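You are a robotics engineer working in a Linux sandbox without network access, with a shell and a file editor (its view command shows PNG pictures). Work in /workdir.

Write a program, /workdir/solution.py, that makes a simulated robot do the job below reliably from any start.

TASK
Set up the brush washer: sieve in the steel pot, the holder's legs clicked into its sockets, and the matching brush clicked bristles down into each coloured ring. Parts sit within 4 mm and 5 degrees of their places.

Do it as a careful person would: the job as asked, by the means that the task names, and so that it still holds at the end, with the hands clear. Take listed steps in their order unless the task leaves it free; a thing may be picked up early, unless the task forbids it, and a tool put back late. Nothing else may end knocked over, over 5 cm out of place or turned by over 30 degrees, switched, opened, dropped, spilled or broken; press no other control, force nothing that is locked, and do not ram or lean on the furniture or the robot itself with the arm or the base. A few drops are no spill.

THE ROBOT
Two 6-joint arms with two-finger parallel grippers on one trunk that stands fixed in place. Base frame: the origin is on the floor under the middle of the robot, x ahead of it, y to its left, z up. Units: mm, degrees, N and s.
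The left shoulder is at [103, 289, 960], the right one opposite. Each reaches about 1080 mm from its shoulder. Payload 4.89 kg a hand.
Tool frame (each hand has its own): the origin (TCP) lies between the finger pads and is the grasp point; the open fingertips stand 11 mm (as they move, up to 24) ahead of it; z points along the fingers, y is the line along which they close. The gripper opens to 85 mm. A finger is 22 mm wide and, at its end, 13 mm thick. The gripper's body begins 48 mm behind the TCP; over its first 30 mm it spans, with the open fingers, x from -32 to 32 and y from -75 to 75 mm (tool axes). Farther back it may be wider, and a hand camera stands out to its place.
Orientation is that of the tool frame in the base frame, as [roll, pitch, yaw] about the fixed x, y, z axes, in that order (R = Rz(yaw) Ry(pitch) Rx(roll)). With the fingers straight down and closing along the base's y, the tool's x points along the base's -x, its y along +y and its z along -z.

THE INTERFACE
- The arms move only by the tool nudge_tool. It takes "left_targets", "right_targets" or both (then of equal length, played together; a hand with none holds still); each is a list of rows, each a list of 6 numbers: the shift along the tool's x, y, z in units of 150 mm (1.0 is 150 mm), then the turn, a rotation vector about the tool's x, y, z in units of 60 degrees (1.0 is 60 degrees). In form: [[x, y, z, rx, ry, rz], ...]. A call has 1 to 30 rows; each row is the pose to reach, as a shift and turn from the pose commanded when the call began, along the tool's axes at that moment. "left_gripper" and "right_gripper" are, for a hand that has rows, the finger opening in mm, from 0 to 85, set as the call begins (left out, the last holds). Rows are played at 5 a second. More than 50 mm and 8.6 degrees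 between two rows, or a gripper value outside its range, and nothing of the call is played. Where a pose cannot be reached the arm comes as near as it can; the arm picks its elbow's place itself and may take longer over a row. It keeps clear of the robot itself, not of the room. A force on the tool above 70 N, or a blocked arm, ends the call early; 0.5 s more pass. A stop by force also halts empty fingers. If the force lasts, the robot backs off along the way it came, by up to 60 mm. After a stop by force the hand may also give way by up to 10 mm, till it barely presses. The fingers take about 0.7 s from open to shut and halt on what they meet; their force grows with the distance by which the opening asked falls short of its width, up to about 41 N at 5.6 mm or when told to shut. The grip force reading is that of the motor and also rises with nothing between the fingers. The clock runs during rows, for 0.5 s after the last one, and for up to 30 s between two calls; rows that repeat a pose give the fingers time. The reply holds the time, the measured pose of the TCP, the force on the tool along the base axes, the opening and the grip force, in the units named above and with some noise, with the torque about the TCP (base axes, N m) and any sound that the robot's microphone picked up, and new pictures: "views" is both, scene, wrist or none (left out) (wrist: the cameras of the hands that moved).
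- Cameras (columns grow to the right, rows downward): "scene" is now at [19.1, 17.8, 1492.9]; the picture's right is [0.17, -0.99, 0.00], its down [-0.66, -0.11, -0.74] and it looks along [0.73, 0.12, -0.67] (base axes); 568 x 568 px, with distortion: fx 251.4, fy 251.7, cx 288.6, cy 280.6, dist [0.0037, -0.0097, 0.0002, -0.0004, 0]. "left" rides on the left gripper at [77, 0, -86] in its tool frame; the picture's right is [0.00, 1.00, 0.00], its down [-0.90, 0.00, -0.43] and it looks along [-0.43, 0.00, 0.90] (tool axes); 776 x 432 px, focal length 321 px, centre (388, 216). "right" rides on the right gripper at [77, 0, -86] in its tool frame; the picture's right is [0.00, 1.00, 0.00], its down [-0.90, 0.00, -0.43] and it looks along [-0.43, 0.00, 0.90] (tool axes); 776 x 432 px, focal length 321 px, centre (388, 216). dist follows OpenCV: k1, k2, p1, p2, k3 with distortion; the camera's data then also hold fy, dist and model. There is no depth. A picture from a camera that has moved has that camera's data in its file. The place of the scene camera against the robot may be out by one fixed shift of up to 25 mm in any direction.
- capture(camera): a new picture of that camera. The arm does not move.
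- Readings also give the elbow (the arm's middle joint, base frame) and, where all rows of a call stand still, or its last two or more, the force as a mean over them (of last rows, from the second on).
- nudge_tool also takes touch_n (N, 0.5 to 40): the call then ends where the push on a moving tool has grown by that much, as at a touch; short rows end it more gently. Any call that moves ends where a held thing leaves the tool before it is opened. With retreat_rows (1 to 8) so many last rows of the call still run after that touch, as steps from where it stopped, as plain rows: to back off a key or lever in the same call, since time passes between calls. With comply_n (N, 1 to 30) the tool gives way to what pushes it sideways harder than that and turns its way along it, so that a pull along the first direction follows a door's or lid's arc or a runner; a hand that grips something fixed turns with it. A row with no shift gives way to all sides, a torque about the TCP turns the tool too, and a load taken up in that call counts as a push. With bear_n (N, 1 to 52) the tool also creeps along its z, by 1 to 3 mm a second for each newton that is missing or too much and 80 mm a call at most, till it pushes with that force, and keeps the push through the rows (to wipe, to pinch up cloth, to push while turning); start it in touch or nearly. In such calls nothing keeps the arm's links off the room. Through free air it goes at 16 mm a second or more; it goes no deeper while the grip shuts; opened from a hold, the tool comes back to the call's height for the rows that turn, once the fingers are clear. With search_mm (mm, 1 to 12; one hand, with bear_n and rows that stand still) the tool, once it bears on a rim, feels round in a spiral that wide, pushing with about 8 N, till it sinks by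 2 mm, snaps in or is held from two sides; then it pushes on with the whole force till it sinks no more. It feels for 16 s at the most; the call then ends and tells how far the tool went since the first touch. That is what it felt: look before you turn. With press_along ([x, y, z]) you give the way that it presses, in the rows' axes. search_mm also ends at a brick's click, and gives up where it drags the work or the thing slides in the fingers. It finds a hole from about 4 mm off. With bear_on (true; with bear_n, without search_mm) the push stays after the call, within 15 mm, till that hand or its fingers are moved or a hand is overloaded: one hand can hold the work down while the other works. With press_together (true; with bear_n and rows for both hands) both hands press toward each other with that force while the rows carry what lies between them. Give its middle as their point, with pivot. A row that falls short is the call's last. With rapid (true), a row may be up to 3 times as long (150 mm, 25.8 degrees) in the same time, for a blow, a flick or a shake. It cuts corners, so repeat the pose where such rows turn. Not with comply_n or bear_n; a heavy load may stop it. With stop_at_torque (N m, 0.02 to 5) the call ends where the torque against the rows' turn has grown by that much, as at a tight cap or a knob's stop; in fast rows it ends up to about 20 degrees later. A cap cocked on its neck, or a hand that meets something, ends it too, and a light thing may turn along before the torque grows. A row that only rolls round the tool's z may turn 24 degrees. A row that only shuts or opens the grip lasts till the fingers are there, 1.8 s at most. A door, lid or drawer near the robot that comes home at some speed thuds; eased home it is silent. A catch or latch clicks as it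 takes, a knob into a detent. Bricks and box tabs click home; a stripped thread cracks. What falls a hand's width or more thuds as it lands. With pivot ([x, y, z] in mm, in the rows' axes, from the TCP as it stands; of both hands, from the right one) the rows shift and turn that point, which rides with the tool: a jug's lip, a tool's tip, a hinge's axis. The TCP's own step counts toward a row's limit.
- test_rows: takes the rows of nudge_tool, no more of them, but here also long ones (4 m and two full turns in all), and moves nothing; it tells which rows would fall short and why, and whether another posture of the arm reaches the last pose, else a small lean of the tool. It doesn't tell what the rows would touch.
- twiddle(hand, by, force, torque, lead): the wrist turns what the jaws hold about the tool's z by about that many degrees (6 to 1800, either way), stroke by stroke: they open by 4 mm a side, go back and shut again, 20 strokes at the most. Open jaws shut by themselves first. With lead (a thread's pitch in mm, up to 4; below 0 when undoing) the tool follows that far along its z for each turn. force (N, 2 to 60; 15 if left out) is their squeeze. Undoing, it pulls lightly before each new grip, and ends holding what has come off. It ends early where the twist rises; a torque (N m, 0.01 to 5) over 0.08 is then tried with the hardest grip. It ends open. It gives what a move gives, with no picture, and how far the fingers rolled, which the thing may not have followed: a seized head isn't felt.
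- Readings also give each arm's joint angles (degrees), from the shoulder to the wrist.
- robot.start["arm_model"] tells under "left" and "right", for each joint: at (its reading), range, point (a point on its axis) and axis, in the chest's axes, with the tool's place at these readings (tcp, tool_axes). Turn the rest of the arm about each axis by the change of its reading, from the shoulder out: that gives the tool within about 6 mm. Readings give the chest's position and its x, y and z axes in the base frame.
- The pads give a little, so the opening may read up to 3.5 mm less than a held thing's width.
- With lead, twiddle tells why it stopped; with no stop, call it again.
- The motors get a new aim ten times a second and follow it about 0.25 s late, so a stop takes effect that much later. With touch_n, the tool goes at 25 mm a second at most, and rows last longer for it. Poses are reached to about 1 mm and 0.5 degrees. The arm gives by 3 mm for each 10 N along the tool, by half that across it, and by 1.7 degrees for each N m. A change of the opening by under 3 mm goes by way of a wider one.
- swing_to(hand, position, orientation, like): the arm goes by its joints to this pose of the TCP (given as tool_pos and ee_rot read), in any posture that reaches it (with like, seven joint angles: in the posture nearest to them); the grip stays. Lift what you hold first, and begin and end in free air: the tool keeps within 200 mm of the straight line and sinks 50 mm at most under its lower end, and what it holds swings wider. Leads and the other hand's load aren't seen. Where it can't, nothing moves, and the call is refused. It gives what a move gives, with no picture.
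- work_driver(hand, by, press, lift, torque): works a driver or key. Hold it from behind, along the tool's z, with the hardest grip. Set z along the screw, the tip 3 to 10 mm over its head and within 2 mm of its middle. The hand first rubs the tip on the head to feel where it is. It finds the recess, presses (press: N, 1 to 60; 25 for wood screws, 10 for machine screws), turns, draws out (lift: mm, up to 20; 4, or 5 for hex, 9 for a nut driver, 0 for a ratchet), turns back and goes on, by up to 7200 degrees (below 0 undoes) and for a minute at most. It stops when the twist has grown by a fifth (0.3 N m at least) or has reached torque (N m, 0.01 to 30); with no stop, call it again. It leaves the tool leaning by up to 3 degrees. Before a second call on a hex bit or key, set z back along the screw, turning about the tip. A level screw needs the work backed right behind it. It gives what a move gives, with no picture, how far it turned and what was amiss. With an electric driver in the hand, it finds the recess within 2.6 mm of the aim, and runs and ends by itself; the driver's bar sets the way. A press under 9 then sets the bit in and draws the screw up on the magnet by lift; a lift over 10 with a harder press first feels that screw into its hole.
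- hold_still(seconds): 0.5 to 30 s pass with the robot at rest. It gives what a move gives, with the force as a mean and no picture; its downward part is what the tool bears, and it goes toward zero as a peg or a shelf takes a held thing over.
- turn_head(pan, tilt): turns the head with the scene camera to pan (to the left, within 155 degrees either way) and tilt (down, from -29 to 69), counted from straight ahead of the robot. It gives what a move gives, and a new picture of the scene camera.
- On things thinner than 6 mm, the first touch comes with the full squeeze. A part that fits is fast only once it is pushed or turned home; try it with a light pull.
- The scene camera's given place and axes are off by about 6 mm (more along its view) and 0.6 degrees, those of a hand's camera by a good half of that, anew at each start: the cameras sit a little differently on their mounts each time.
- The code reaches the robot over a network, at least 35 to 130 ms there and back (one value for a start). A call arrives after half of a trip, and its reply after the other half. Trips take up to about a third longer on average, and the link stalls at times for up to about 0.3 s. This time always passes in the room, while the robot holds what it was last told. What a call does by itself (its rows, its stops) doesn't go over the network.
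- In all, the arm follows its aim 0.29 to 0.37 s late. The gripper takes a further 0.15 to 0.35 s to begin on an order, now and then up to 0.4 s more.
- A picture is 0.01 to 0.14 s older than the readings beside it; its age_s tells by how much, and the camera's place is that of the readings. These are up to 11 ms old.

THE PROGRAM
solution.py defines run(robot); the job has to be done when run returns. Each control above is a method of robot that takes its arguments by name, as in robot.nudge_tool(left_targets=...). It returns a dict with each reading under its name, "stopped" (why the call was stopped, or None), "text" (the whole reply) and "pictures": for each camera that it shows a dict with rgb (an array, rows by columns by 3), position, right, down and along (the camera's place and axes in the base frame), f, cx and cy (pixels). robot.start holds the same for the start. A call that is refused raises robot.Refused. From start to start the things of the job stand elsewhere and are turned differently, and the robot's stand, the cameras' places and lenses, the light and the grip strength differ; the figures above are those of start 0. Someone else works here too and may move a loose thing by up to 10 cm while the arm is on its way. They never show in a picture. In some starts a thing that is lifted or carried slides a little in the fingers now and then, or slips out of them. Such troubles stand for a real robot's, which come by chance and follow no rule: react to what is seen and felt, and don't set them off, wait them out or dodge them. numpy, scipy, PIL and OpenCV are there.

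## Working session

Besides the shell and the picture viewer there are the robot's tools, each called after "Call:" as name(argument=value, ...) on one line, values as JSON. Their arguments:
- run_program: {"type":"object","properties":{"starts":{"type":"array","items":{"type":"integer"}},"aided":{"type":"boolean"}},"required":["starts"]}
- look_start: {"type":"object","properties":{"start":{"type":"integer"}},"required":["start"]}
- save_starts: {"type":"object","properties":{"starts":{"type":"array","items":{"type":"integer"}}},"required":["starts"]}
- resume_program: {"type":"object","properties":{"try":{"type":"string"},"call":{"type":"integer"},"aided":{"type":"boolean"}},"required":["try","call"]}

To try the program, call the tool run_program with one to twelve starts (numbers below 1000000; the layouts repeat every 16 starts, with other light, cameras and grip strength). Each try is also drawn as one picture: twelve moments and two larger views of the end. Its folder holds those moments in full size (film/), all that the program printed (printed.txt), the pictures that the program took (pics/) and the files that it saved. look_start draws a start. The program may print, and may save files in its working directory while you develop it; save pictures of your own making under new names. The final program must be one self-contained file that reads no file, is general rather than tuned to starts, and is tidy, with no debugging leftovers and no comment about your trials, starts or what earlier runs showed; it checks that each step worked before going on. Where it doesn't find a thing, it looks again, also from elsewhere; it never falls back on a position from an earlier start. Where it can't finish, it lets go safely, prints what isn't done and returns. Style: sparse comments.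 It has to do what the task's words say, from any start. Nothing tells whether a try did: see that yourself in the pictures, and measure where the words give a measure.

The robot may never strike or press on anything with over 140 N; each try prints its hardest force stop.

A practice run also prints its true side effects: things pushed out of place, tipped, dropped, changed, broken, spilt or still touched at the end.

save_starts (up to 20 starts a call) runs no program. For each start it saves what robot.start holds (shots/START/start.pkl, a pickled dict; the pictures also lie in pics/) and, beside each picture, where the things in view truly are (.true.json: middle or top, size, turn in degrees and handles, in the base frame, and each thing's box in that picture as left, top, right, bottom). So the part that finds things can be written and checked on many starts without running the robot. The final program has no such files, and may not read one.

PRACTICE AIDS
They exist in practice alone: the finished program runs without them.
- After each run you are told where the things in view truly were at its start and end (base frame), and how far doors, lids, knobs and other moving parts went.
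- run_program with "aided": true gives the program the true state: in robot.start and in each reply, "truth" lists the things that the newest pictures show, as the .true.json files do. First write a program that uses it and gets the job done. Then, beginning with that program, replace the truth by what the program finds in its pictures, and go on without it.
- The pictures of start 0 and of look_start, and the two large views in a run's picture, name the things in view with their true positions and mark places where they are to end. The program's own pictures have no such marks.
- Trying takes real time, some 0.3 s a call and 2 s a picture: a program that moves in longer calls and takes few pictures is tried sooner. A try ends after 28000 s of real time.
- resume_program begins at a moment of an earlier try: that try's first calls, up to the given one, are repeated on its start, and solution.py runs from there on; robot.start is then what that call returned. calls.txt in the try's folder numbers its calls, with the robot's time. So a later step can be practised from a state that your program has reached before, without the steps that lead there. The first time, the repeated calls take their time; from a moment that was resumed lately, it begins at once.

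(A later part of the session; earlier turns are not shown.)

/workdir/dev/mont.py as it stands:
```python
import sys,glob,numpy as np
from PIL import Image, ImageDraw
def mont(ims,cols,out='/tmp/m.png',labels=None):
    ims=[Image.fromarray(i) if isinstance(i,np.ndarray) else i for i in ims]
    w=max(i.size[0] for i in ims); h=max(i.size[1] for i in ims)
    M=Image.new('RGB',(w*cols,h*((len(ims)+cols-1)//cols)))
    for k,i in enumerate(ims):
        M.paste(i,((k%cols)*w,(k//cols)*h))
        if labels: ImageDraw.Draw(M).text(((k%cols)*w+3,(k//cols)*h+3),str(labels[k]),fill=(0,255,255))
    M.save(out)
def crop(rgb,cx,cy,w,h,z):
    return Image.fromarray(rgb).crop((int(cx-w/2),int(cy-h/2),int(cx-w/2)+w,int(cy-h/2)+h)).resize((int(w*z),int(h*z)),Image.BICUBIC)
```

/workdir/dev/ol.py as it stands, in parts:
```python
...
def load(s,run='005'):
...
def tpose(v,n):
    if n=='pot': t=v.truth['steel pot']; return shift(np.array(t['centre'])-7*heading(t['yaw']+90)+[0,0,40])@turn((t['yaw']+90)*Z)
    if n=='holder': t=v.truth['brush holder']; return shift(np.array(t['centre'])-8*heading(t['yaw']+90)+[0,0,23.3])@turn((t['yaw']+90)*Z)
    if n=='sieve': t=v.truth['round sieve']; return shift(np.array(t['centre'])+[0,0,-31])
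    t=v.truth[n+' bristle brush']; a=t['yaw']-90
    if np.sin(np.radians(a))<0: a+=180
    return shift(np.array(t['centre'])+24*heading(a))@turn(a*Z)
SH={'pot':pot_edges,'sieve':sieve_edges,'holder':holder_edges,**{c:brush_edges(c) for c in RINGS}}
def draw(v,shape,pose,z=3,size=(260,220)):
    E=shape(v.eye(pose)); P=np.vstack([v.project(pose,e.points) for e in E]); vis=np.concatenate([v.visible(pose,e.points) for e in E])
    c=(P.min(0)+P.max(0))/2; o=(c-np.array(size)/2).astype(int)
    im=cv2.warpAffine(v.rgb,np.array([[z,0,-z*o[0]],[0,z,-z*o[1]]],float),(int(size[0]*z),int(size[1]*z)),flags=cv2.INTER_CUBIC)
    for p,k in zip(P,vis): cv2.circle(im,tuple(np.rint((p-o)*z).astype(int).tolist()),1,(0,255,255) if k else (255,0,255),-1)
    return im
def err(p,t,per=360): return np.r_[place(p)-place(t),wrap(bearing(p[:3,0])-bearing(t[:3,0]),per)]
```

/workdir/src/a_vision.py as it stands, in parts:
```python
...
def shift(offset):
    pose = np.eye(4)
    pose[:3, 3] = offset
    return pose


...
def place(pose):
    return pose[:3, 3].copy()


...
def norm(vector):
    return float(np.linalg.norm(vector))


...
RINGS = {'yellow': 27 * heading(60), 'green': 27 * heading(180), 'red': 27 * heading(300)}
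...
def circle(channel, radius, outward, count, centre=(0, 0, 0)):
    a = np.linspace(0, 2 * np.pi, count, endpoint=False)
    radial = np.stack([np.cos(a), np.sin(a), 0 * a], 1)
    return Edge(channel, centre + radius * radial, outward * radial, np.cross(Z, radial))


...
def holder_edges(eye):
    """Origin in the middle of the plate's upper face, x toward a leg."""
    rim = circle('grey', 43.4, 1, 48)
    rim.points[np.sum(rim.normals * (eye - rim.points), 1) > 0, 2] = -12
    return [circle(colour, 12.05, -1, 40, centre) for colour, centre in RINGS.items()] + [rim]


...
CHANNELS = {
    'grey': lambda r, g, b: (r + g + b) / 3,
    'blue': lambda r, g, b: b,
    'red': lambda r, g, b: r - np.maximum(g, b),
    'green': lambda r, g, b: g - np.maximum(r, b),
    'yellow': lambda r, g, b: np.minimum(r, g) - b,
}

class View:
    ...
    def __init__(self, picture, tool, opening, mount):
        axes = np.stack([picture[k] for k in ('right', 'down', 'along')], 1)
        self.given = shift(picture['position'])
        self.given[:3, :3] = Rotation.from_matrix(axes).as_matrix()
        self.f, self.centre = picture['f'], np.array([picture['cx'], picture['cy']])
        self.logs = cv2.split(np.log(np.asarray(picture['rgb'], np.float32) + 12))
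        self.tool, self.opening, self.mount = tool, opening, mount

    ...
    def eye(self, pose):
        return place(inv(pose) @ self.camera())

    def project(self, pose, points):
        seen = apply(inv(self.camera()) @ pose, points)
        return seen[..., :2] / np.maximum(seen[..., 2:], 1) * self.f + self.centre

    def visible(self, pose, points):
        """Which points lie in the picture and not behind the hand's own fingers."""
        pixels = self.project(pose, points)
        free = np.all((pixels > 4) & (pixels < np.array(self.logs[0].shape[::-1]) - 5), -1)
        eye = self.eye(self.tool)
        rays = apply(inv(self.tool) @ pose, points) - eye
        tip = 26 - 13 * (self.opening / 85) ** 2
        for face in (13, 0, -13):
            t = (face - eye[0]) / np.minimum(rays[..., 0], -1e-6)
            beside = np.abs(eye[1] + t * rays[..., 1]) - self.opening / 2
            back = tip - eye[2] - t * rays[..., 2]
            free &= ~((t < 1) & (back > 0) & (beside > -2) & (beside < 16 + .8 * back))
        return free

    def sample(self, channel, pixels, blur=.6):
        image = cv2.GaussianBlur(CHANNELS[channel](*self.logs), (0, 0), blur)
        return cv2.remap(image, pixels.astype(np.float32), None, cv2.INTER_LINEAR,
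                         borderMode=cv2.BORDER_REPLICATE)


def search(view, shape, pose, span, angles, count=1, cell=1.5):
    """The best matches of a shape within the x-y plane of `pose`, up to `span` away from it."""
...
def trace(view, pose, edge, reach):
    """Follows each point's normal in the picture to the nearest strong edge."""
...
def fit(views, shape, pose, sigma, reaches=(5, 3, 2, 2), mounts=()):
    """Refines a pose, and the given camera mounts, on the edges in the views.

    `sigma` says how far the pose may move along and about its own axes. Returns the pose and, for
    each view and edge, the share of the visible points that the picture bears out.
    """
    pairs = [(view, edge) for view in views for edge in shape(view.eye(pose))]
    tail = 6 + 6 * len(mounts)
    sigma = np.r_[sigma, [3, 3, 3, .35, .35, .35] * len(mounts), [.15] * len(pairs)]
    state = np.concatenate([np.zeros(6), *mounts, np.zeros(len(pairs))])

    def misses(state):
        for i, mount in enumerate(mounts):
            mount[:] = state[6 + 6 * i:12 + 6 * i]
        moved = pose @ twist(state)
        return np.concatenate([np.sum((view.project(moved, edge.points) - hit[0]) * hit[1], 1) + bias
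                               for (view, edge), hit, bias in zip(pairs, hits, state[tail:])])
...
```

View /tmp/m.png

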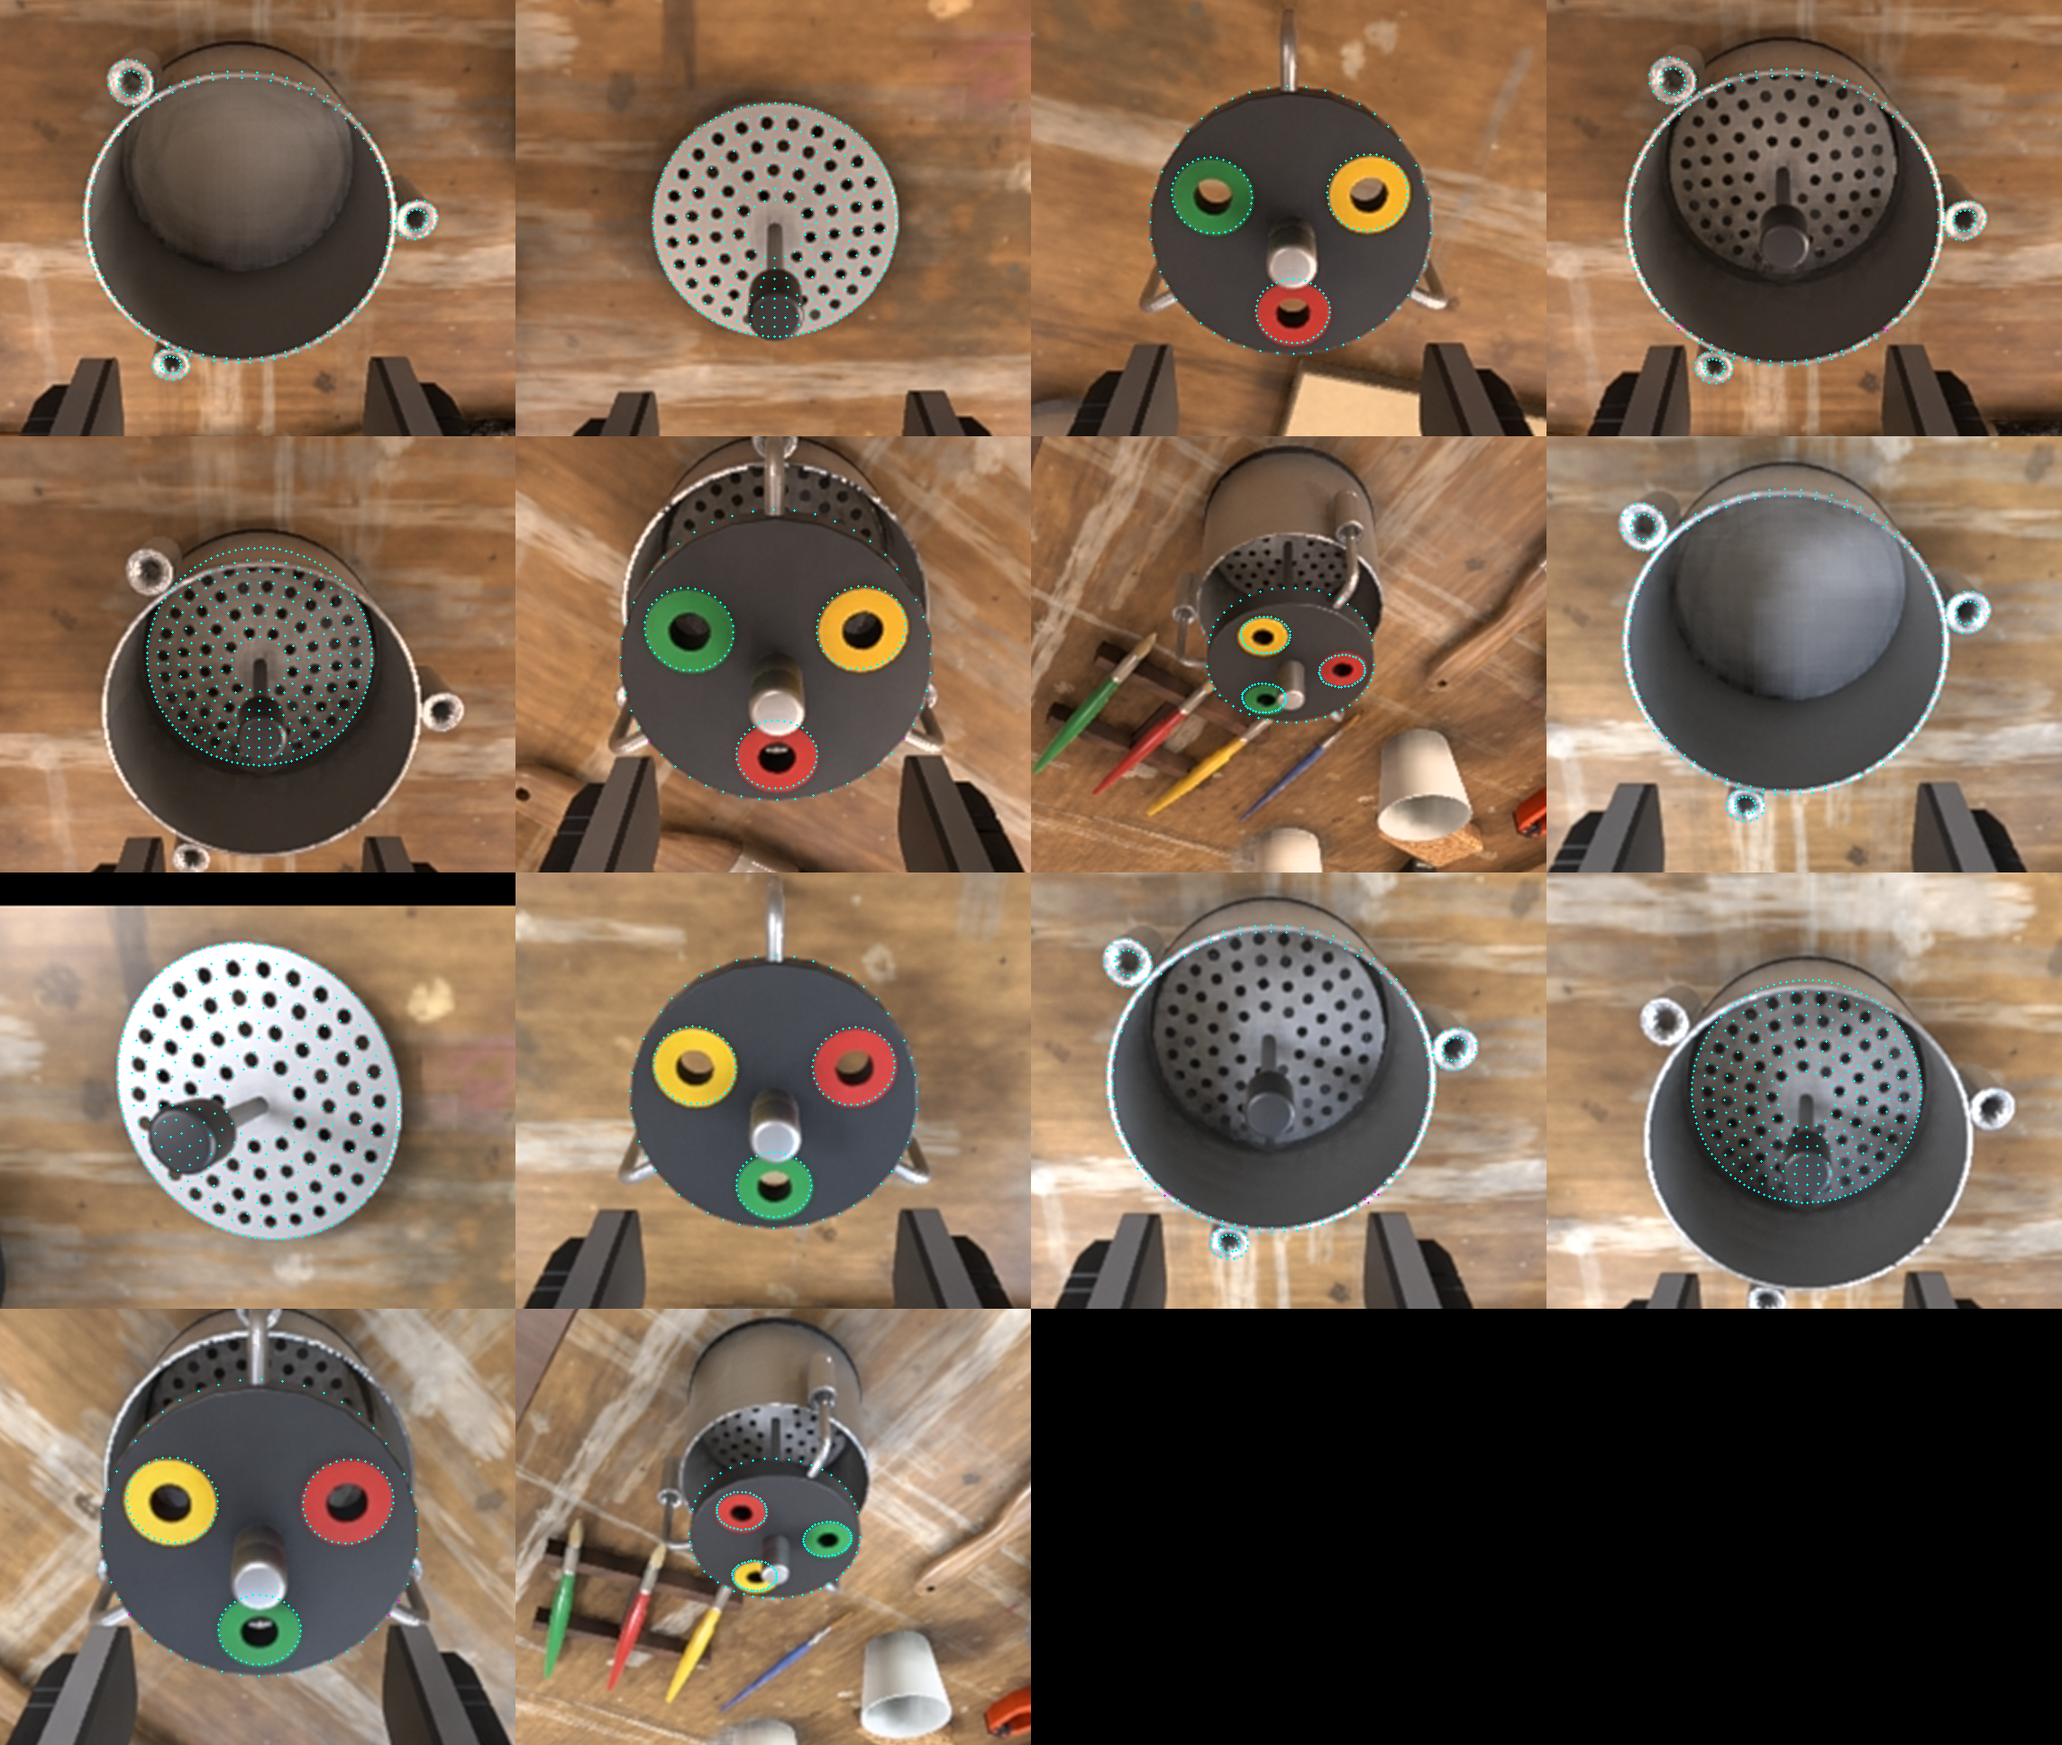

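```bash
cd /workdir/dev && cat > t3.py <<'E'
from ol import *
import a_vision as A
ims=[]
for s in (0,1,7):
    V,M=load(s); D={v.tag:v for v in V[::-1]}; v=D['cal0']
    c=v.project(tpose(v,'holder'),np.zeros(3)).astype(int); sl=np.s_[c[1]-55:c[1]+55,c[0]-60:c[0]+60]
    up=lambda a:cv2.resize(a,None,fx=4,fy=4,interpolation=cv2.INTER_NEAREST)
    ims.append(up(v.rgb[sl])); y=cv2.cvtColor(v.rgb,cv2.COLOR_RGB2YCrCb)
    for k in (0,1): ims.append(up(cv2.cvtColor(cv2.normalize(y[sl][...,k],None,0,255,cv2.NORM_MINMAX),cv2.COLOR_GRAY2RGB)))
    ims.append(up(cv2.cvtColor(cv2.normalize(CHANNELS['red'](*v.logs)[sl],None,0,255,cv2.NORM_MINMAX).astype(np.uint8),cv2.COLOR_GRAY2RGB)))
mont(ims,4)
E
python t3.py
```

```text
(no output)
```

View /tmp/m.png

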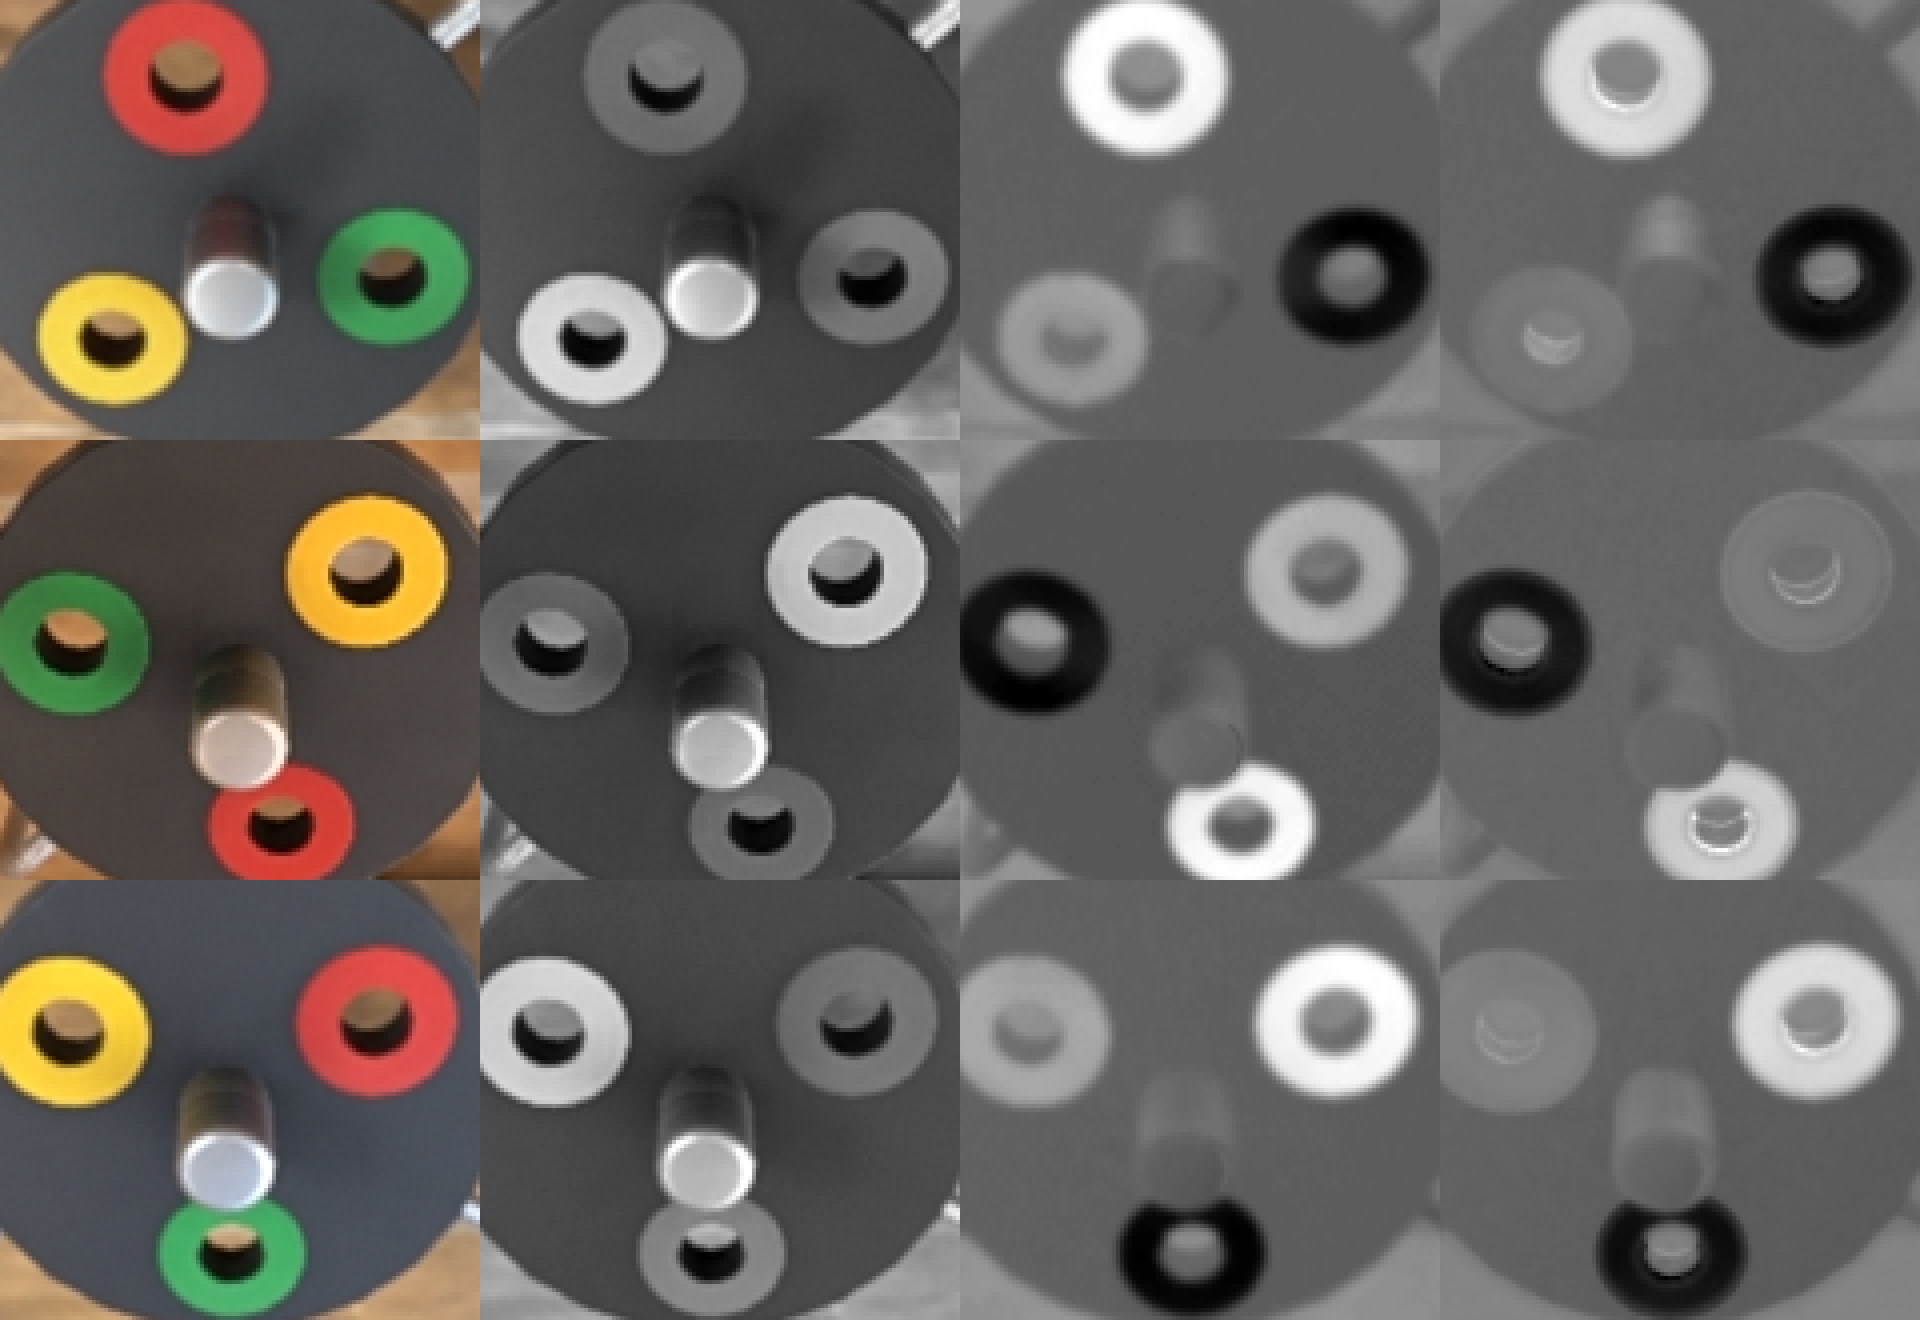

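```bash
cd /workdir/src && python - <<'E'
s=open('a_vision.py').read()
s=s.replace("""    'grey': lambda r, g, b: (r + g + b) / 3,
    'blue': lambda r, g, b: b,
    'red': lambda r, g, b: r - np.maximum(g, b),
    'green': lambda r, g, b: g - np.maximum(r, b),
    'yellow': lambda r, g, b: np.minimum(r, g) - b,
""","""    'grey': lambda r, g, b: .3 * r + .59 * g + .11 * b,
    'blue': lambda r, g, b: b,
    'red': lambda r, g, b: r / np.maximum(g, b),
    'green': lambda r, g, b: g / np.maximum(r, b),
    'yellow': lambda r, g, b: np.minimum(r, g) / b,
""")
s=s.replace("self.logs = cv2.split(np.log(np.asarray(picture['rgb'], np.float32) + 12))","self.planes = cv2.split(np.asarray(picture['rgb'], np.float32) + 15)")
s=s.replace("self.logs[0]","self.planes[0]")
s=s.replace("CHANNELS[channel](*self.logs)","np.log(CHANNELS[channel](*self.planes))")
s=s.replace("[.15] * len(pairs)","[.4] * len(pairs)")
open('a_vision.py','w').write(s)
E
cd ../dev && cat > t4.py <<'E'
from ol import *
def shape(eye): return [circle('grey',12.05,-1,40,c) for c in RINGS.values()]+holder_edges(eye)[-1:]
acc={}
for s in range(12):
    V,M=load(s); D={v.tag:v for v in V[::-1]}
    vs=[D[t] for t in('surveyL','cal0','cal1','cal2')]
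    p=shift([*place(tpose(vs[0],'holder'))[:2],868])
    p=search(vs[1],holder_edges,p,30,range(0,360,4))[0]
    p,sup=fit(vs,holder_edges,p,[6,6,1,.1,.1,5],(12,8,5,3),[M['left']])
    p,sup=fit(vs,shape,p,[6,6,1,.1,.1,5],(3,2,2),[M['left']])
    print(s,'cal',M['left'],'holder',err(p,tpose(vs[0],'holder')),round(p[2,3],1),sup.mean(0))
    for v in vs[1:]:
        for i,e in enumerate(shape(v.eye(p))):
            h=trace(v,p,e,2.5); sc=v.f/norm(v.eye(p))
            r=np.sum((h[0]-v.project(p,e.points))*h[1],1)/sc
            ok=h[2]>.8; A=np.c_[e.normals[:,:2],np.ones(len(r))]
            if i==3: A=np.c_[e.normals[:,:2],e.points[:,2]==0,e.points[:,2]!=0]
            c=np.linalg.lstsq(A[ok],r[ok],rcond=None)[0]; acc.setdefault(i,[]).append(np.r_[c,np.std((r-A@c)[ok])])
for i in acc: print(i,np.median(acc[i],0),np.std(acc[i],0))
E
python t4.py
```

```text
0 cal [ 2.68 -0.36 -1.66  0.02  0.43  0.07] holder [0.7  1.97 2.2  0.05] 869.5 [0.93 0.88 0.95 0.72]
1 cal [-0.65 -2.07 -0.47  0.26  0.14 -0.01] holder [ 0.67 -0.74 -0.3   0.76] 867.0 [0.97 0.95 0.8  0.61]
2 cal [-1.76 -2.15 -3.7   0.14 -0.05 -0.06] holder [ 1.06 -0.72  0.4   0.54] 867.7 [0.98 0.94 0.86 0.65]
3 cal [ 3.11  3.6   0.28  0.25  0.2  -0.04] holder [-1.52  0.75  2.18  0.16] 869.5 [0.91 0.98 0.93 0.66]
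4 cal [ 1.44  0.32 -0.19  0.11 -0.19 -0.06] holder [-0.7  -1.12  0.24 -0.25] 867.5 [0.97 0.98 0.85 0.67]
5 cal [ 0.31  0.44  0.7  -0.05 -0.13 -0.24] holder [ 1.2   0.82  1.07 -0.33] 868.4 [0.93 0.87 0.97 0.69]
6 cal [-3.66  1.   -5.76  0.19  0.12 -0.38] holder [ 0.59 -1.62  0.65  0.06] 868.0 [0.98 0.93 0.83 0.68]
7 cal [ 0.75 -0.14  2.54 -0.29  0.45  0.37] holder [ 1.09 -0.3   0.9  -0.35] 868.2 [0.98 0.85 0.78 0.64]
8 cal [-1.02  1.35  0.39  0.13 -0.53  0.14] holder [-1.35  0.98  0.72 -0.13] 868.0 [0.89 0.97 0.92 0.74]
9 cal [ 2.54 -1.4   3.24  0.12  0.3  -0.06] holder [-0.07 -0.73  1.55 -0.17] 868.9 [0.98 0.98 0.78 0.72]
10 cal [ 4.08  2.   -1.4  -0.14 -0.15  0.09] holder [-0.12 -0.68 -0.47 -0.38] 866.8 [0.98 0.98 0.76 0.66]
11 cal [-2.85 -1.92 -3.08 -0.14  0.11 -0.04] holder [ 0.27 -1.95  0.8   0.49] 868.1 [0.98 0.92 0.83 0.7 ]
0 [ 0.01 -0.   -0.15  0.09] [0.07 0.07 0.1  0.07]
1 [ 0.01 -0.    0.05  0.09] [0.07 0.05 0.08 0.1 ]
2 [ 0.01 -0.01  0.07  0.1 ] [0.08 0.1  0.11 0.09]
3 [-0.08  0.18 -0.3  -0.45  0.31] [0.42 0.4  0.15 0.18 0.1 ]
```

```bash
cd /workdir/src && python - <<'E'
s=open('a_vision.py').read()
s=s.replace("rim = circle('grey', 43.4, 1, 48)","rim = circle('grey', 43.05, 1, 36)")
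s=s.replace("return [circle(colour, 12.05, -1, 40, centre) for colour, centre in RINGS.items()] + [rim]",
"""return [rim] + [circle(channel, 12.05, -1, 24, centre)
                    for colour, centre in RINGS.items() for channel in (colour, 'grey')]""")
open('a_vision.py','w').write(s)
E
cd ../dev && cat >> ol.py <<'E'
def calibrated(s):
    V,M=load(s); D={v.tag:v for v in V[::-1]}
    vs=[D[t] for t in('surveyL','cal0','cal1','cal2')]
    p=shift([*place(tpose(vs[0],'holder'))[:2],868])
    p=search(vs[1],holder_edges,p,30,range(0,360,4))[0]
    fit(vs,holder_edges,p,[6,6,.5,.1,.1,5],(12,8,5,3,2,2),[M['left']])
    if 'calR' in D and tpose(D['calR'],'holder')[2,3]<930:
        p=search(D['h_done'],holder_edges,shift([*place(tpose(D['calR'],'holder'))[:2],923]),30,range(0,360,4))[0]
        p,_=fit([D['h_done'],D['watch']],holder_edges,p,[3,3,.5,.1,.1,3])
        fit([D['calR']],holder_edges,p,[.1]*6,(14,10,6,3,2,2),[M['right']])
    return V,M,D
E
cat > t5.py <<'E'
from ol import *
ims=[];acc=[];ends=[]
for s in (0,1,3,4,7,9,11):
    V,M,D=calibrated(s); print(s,M['right'])
    for i,v in enumerate(V):
        if v.tag!='b_above': continue
        w=V[i+1]
        c=min(RINGS,key=lambda c:norm((place(tpose(w,c))-place(w.tool))[:2]-80*tpose(w,c)[:2,0])); t=tpose(v,c)
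        m=search(v,SH[c],shift([*place(t)[:2],818]),150,range(0,360,3),count=3)
        F=[fit([v],SH[c],p,[8,4,.3,.1,.1,4],(10,5,3,2)) for p in m]; k=np.argmax([f[1][0,0] for f in F])
        p,sup=fit([v,w],SH[c],F[k][0],[4,2,3,.1,1,1])
        print('  ',c,np.array([f[1][0,0] for f in F]),err(p,t),round(np.degrees(p[2,0]),1),sup.ravel())
        for u in (v,w):
            E=SH[c](u.eye(p)); e=E[0]; h=trace(u,p,e,3); sc=np.linalg.norm(u.project(p,e.points+e.normals)-u.project(p,e.points),axis=1)
            r=np.sum((h[0]-u.project(p,e.points))*h[1],1)/sc; r[h[2]<.8]=np.nan; acc.append(r.reshape(2,-1).mean(0))
            e=E[1]; h=trace(u,p,e,5); sc=np.linalg.norm(u.project(p,e.points+e.normals)-u.project(p,e.points),axis=1)
            r=np.sum((h[0]-u.project(p,e.points))*h[1],1)/sc; r[h[2]<.8]=np.nan; ends.append(r.reshape(2,-1).mean(1))
        if s in(1,3,9): ims.append(np.rot90(draw(v,SH[c],p,2.4,(70,400)))); 
print(np.c_[E[0].points[:len(acc[0]),0],np.nanmedian(acc,0)].T); print(np.nanmedian(ends,0),np.nanstd(ends,0))
mont([np.ascontiguousarray(i) for i in ims],2)
E
python t5.py 2>&1 | grep -v Warn
```

```text
0 [-1.26 -0.14  1.24 -0.05  0.03  0.  ]
   yellow [0.44 0.66 0.53] [ 1.07 -1.6   3.19  0.09] -0.2 [0.67 0.47 0.82 0.92]
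   green [0.64 0.85 0.48] [-0.23  0.73  1.8  -0.47] -0.0 [0.83 0.94 0.79 0.96]
1 [-0.61  0.75 -2.45 -0.08 -0.03 -0.04]
   red [0.83 0.51 0.47] [ 0.54 -1.84  2.49  0.45] 0.2 [0.75 0.91 0.83 0.9 ]
   yellow [0.87 0.52 0.57] [ 0.66 -1.47  1.3   0.49] -0.2 [0.61 0.97 0.8  0.6 ]
   green [0.87 0.47 0.66] [-0.08 -0.82  2.46  0.77] 0.0 [0.83 0.92 0.86 0.93]
3 [ 0.15 -1.68  4.02  0.2   0.08 -0.08]
   yellow [0.74 0.51 0.57] [-0.09 -6.19 -0.32  0.18] -0.4 [0.72 0.39 0.92 0.49]
   green [0.92 0.46 0.66] [-0.46 -6.57 -0.    0.22] -0.1 [0.6  0.05 0.86 0.45]
   red [0.48 0.82 0.61] [ 0.53  0.74  0.1  -0.48] -0.3 [0.79 0.01 0.72 0.48]
4 [-0.65  3.57  1.32 -0.2  -0.08  0.  ]
   red [0.84 0.54 0.61] [ 0.84 -1.48  3.26 -0.21] 0.1 [0.71 0.75 0.82 0.8 ]
   yellow [0.76 0.48 0.56] [ 0.49 -2.12  3.26 -0.29] 0.0 [0.74 0.61 0.78 0.92]
   green [0.89 0.42 0.66] [-0.45 -1.97  3.56  0.14] -0.1 [0.47 0.91 0.88 0.91]
7 [-1.68  4.05  2.76 -0.22 -0.05  0.08]
   green [0.86 0.68 0.51] [ 1.28 -1.88  4.32 -0.58] -0.1 [0.85 0.93 0.84 0.9 ]
   yellow [0.56 0.86 0.46] [ 1.31 -0.84  2.43 -0.61] -0.7 [0.85 0.93 0.87 0.53]
9 [ 0.74  1.18 -2.64 -0.16  0.08  0.06]
   yellow [0.47 0.88 0.52] [ 0.04 -0.46  1.81  0.39] 0.1 [0.85 0.77 0.76 0.86]
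   red [0.45 0.85 0.37] [-1.1  -0.3   1.76  0.52] -0.3 [0.82 0.91 0.86 0.95]
   green [0.45 0.91 0.69] [-0.55 -0.96  2.02  0.47] -0.3 [0.89 0.99 0.88 0.96]
11 [-0.53  2.76 -6.12 -0.33  0.02 -0.  ]
   red [0.52 0.83 0.48] [-0.04 -1.24  1.22  0.1 ] -0.3 [0.8  0.42 0.87 0.93]
   yellow [0.55 0.57 0.59] [ 0.58 -2.55  2.36  0.  ] 0.1 [0.55 0.55 0.77 0.96]
   green [0.9  0.49 0.66] [-0.13 -1.74  1.59  0.05] -0.2 [0.88 0.95 0.9  0.97]
[[-130.   -127.   -124.   -121.   -118.   -115.   -112.   -109.   -106.   -103.   -100.    -97.    -94.    -91.    -88.    -85.    -82.    -79.    -76.    -73.    -70.    -67.    -64.    -61.
   -58.    -55.    -52.    -49.    -46.    -43.    -40.    -37.    -34.    -31.    -28.    -25.    -22.    -19.    -16.    -13.    -10.     -7.      4.      7.     10.     13.     16.     19.
    22.     25.  ]
 [  -0.19   -0.16   -0.29   -0.2    -0.22   -0.29   -0.3    -0.29   -0.22   -0.29   -0.29   -0.25   -0.25   -0.25   -0.2    -0.2    -0.27   -0.3    -0.19   -0.25   -0.19   -0.29   -0.27   -0.31
    -0.66   -0.66   -0.69   -0.29   -0.28   -0.16   -0.08    0.      0.03    0.03    0.     -0.06   -0.08   -0.03   -0.08   -0.12   -0.11   -0.19   -0.25   -0.27   -0.29   -0.29   -0.31   -0.38
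    -0.48   -0.58]]
[-0.03 -0.05] [0.35 0.52]
```

View /tmp/m.png

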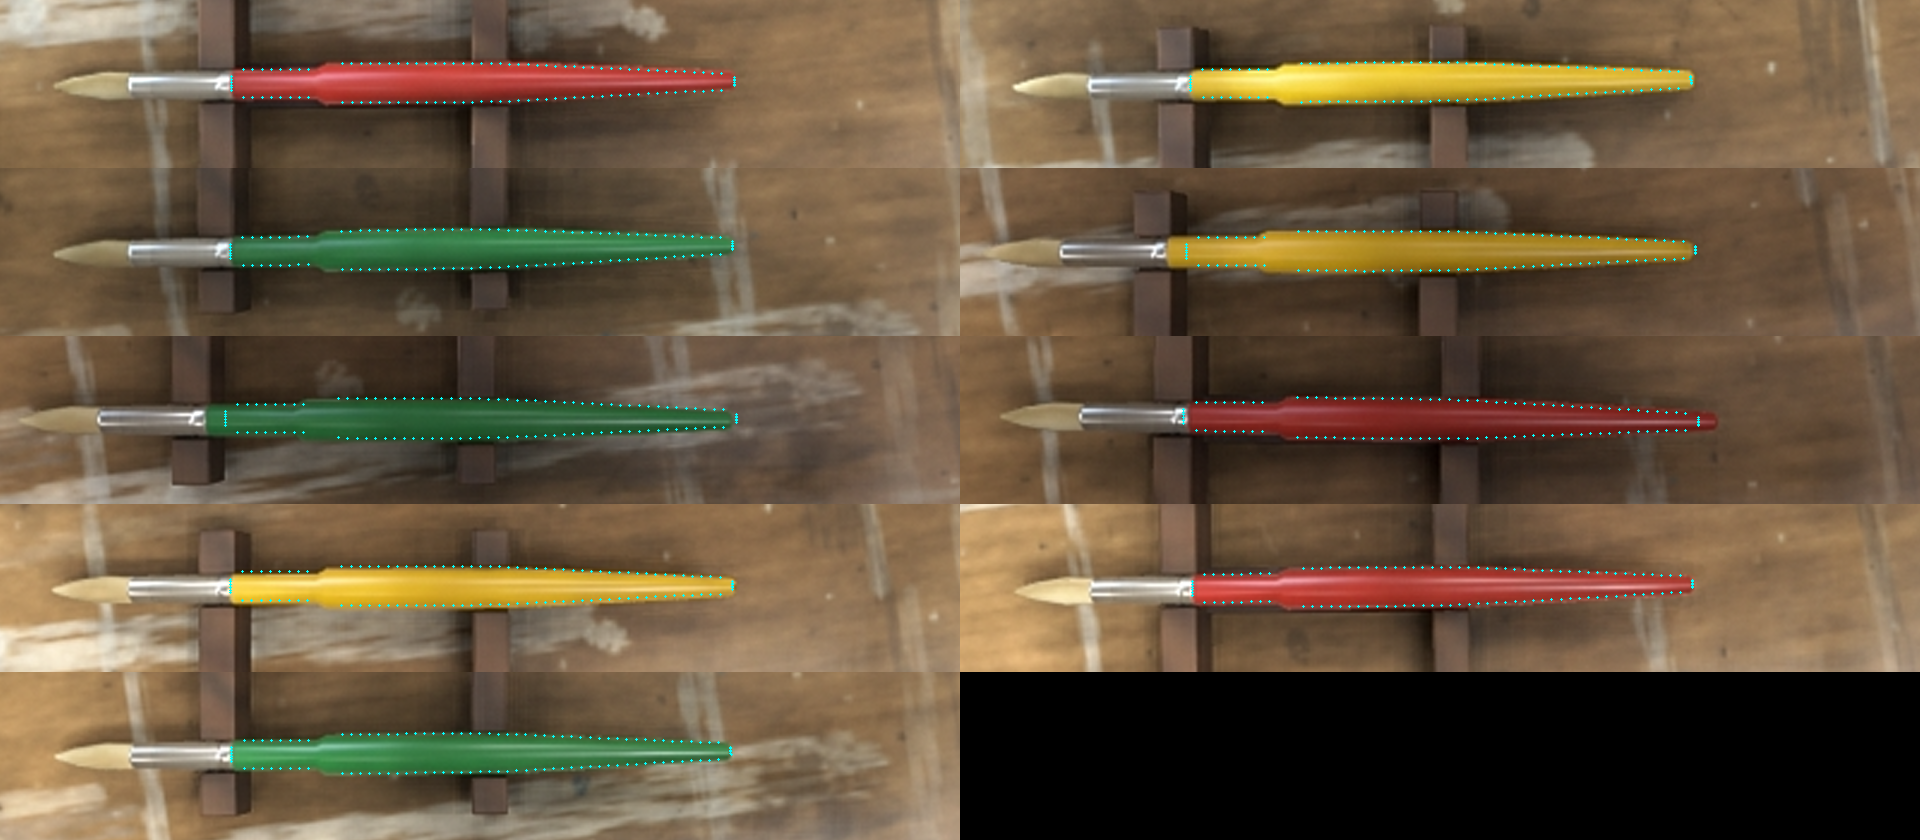

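```bash
cd /workdir && python - <<'E'
import json
for s in range(16):
    T={t['name']:t for t in json.load(open(f'shots/{s}/pics/000_scene.true.json'))['things']}
    print(s,[(n.split()[0][:3]+n.split()[1][:3],t.get('size'),t.get('foot_top_z')) for n,t in T.items() if any(k in n for k in('bristle','steel pot','sieve','holder','rest'))])
print(T['red bristle brush'])
E
```

```text
0 [('stepot', [116.0, 118.0, 80.0], [800.0, 880.0]), ('rousie', [94.0, 94.0, 90.0], [800.0, 890.0]), ('bruhol', [110.0, 106.0, 89.0], [800.0, 889.0]), ('redbri', [13.0, 13.0, 223.0], [811.0, 825.0]), ('yelbri', [13.0, 13.0, 223.0], [811.0, 825.0]), ('grebri', [13.0, 13.0, 223.0], [811.0, 825.0]), ('brures', [102.0, 160.0, 18.0], [800.0, 818.0])]
1 [('stepot', [116.0, 118.0, 80.0], [800.0, 880.0]), ('rousie', [94.0, 94.0, 90.0], [800.0, 890.0]), ('bruhol', [110.0, 106.0, 89.0], [800.0, 889.0]), ('redbri', [13.0, 13.0, 223.0], [811.0, 825.0]), ('yelbri', [13.0, 13.0, 223.0], [811.0, 825.0]), ('grebri', [13.0, 13.0, 223.0], [811.0, 825.0]), ('brures', [102.0, 160.0, 18.0], [800.0, 818.0])]
2 [('stepot', [116.0, 118.0, 80.0], [800.0, 880.0]), ('rousie', [94.0, 94.0, 90.0], [800.0, 890.0]), ('bruhol', [110.0, 106.0, 89.0], [800.0, 889.0]), ('redbri', [13.0, 13.0, 223.0], [811.0, 825.0]), ('yelbri', [13.0, 13.0, 223.0], [811.0, 825.0]), ('grebri', [13.0, 13.0, 223.0], [811.0, 825.0])]
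3 [('stepot', [116.0, 118.0, 80.0], [800.0, 880.0]), ('rousie', [94.0, 94.0, 90.0], [800.0, 890.0]), ('bruhol', [110.0, 106.0, 89.0], [800.0, 889.0]), ('redbri', [13.0, 13.0, 223.0], [811.0, 825.0]), ('yelbri', [13.0, 13.0, 223.0], [811.0, 825.0]), ('grebri', [13.0, 13.0, 223.0], [811.0, 825.0]), ('brures', [102.0, 160.0, 18.0], [800.0, 818.0])]
4 [('stepot', [116.0, 118.0, 80.0], [800.0, 880.0]), ('rousie', [94.0, 94.0, 90.0], [800.0, 890.0]), ('bruhol', [110.0, 106.0, 89.0], [800.0, 889.0]), ('redbri', [13.0, 13.0, 223.0], [811.0, 825.0]), ('yelbri', [13.0, 13.0, 223.0], [811.0, 825.0]), ('grebri', [13.0, 13.0, 223.0], [811.0, 825.0]), ('brures', [102.0, 160.0, 18.0], [800.0, 818.0])]
5 [('stepot', [116.0, 118.0, 80.0], [800.0, 880.0]), ('rousie', [94.0, 94.0, 90.0], [800.0, 890.0]), ('bruhol', [110.0, 106.0, 89.0], [800.0, 889.0]), ('redbri', [13.0, 13.0, 223.0], [811.0, 825.0]), ('yelbri', [13.0, 13.0, 223.0], [811.0, 825.0]), ('grebri', [13.0, 13.0, 223.0], [811.0, 825.0]), ('brures', [102.0, 160.0, 18.0], [800.0, 818.0])]
6 [('stepot', [116.0, 118.0, 80.0], [800.0, 880.0]), ('rousie', [94.0, 94.0, 90.0], [800.0, 890.0]), ('bruhol', [110.0, 106.0, 89.0], [800.0, 889.0]), ('redbri', [13.0, 13.0, 223.0], [811.0, 825.0]), ('yelbri', [13.0, 13.0, 223.0], [811.0, 825.0]), ('grebri', [13.0, 13.0, 223.0], [811.0, 825.0])]
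7 [('stepot', [116.0, 118.0, 80.0], [800.0, 880.0]), ('rousie', [94.0, 94.0, 90.0], [800.0, 890.0]), ('bruhol', [110.0, 106.0, 89.0], [800.0, 889.0]), ('redbri', [13.0, 13.0, 223.0], [811.0, 825.0]), ('yelbri', [13.0, 13.0, 223.0], [811.0, 825.0]), ('grebri', [13.0, 13.0, 223.0], [811.0, 825.0])]
8 [('stepot', [116.0, 118.0, 80.0], [800.0, 880.0]), ('rousie', [94.0, 94.0, 90.0], [800.0, 890.0]), ('bruhol', [110.0, 106.0, 89.0], [800.0, 889.0]), ('redbri', [13.0, 13.0, 223.0], [811.0, 825.0]), ('yelbri', [13.0, 13.0, 223.0], [811.0, 825.0]), ('grebri', [13.0, 13.0, 223.0], [811.0, 825.0]), ('brures', [102.0, 160.0, 18.0], [800.0, 818.0])]
9 [('stepot', [116.0, 118.0, 80.0], [800.0, 880.0]), ('rousie', [94.0, 94.0, 90.0], [800.0, 890.0]), ('bruhol', [110.0, 106.0, 89.0], [800.0, 889.0]), ('redbri', [13.0, 13.0, 223.0], [811.0, 825.0]), ('yelbri', [13.0, 13.0, 223.0], [811.0, 825.0]), ('grebri', [13.0, 13.0, 223.0], [811.0, 825.0]), ('brures', [102.0, 160.0, 18.0], [800.0, 818.0])]
10 [('stepot', [116.0, 118.0, 80.0], [800.0, 880.0]), ('rousie', [94.0, 94.0, 90.0], [800.0, 890.0]), ('bruhol', [110.0, 106.0, 89.0], [800.0, 889.0]), ('redbri', [13.0, 13.0, 223.0], [811.0, 825.0]), ('yelbri', [13.0, 13.0, 223.0], [811.0, 825.0]), ('grebri', [13.0, 13.0, 223.0], [811.0, 825.0])]
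11 [('stepot', [116.0, 118.0, 80.0], [800.0, 880.0]), ('rousie', [94.0, 94.0, 90.0], [800.0, 890.0]), ('bruhol', [110.0, 106.0, 89.0], [800.0, 889.0]), ('redbri', [13.0, 13.0, 223.0], [811.0, 825.0]), ('yelbri', [13.0, 13.0, 223.0], [811.0, 825.0]), ('grebri', [13.0, 13.0, 223.0], [811.0, 825.0]), ('brures', [102.0, 160.0, 18.0], [800.0, 818.0])]
12 [('stepot', [116.0, 118.0, 80.0], [800.0, 880.0]), ('rousie', [94.0, 94.0, 90.0], [800.0, 890.0]), ('bruhol', [110.0, 106.0, 89.0], [800.0, 889.0]), ('redbri', [13.0, 13.0, 223.0], [811.0, 825.0]), ('yelbri', [13.0, 13.0, 223.0], [811.0, 825.0]), ('grebri', [13.0, 13.0, 223.0], [811.0, 825.0]), ('brures', [102.0, 160.0, 18.0], [800.0, 818.0])]
13 [('stepot', [116.0, 118.0, 80.0], [800.0, 880.0]), ('rousie', [94.0, 94.0, 90.0], [800.0, 890.0]), ('bruhol', [110.0, 106.0, 89.0], [800.0, 889.0]), ('redbri', [13.0, 13.0, 223.0], [811.0, 825.0]), ('yelbri', [13.0, 13.0, 223.0], [811.0, 825.0]), ('grebri', [13.0, 13.0, 223.0], [811.0, 825.0]), ('brures', [102.0, 160.0, 18.0], [800.0, 818.0])]
14 [('stepot', [116.0, 118.0, 80.0], [800.0, 880.0]), ('rousie', [94.0, 94.0, 90.0], [800.0, 890.0]), ('bruhol', [110.0, 106.0, 89.0], [800.0, 889.0]), ('redbri', [13.0, 13.0, 223.0], [811.0, 825.0]), ('yelbri', [13.0, 13.0, 223.0], [811.0, 825.0]), ('grebri', [13.0, 13.0, 223.0], [811.0, 825.0]), ('brures', [102.0, 160.0, 18.0], [800.0, 818.0])]
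15 [('stepot', [116.0, 118.0, 80.0], [800.0, 880.0]), ('rousie', [94.0, 94.0, 90.0], [800.0, 890.0]), ('bruhol', [110.0, 106.0, 89.0], [800.0, 889.0]), ('redbri', [13.0, 13.0, 223.0], [811.0, 825.0]), ('yelbri', [13.0, 13.0, 223.0], [811.0, 825.0]), ('grebri', [13.0, 13.0, 223.0], [811.0, 825.0]), ('brures', [102.0, 160.0, 18.0], [800.0, 818.0])]
{'name': 'red bristle brush', 'centre': [740.0, -83.0, 818.0], 'size': [13.0, 13.0, 223.0], 'yaw': -167.0, 'tilt': 90, 'foot_top_z': [811.0, 825.0], 'box': [335, 290, 405, 295]}
```

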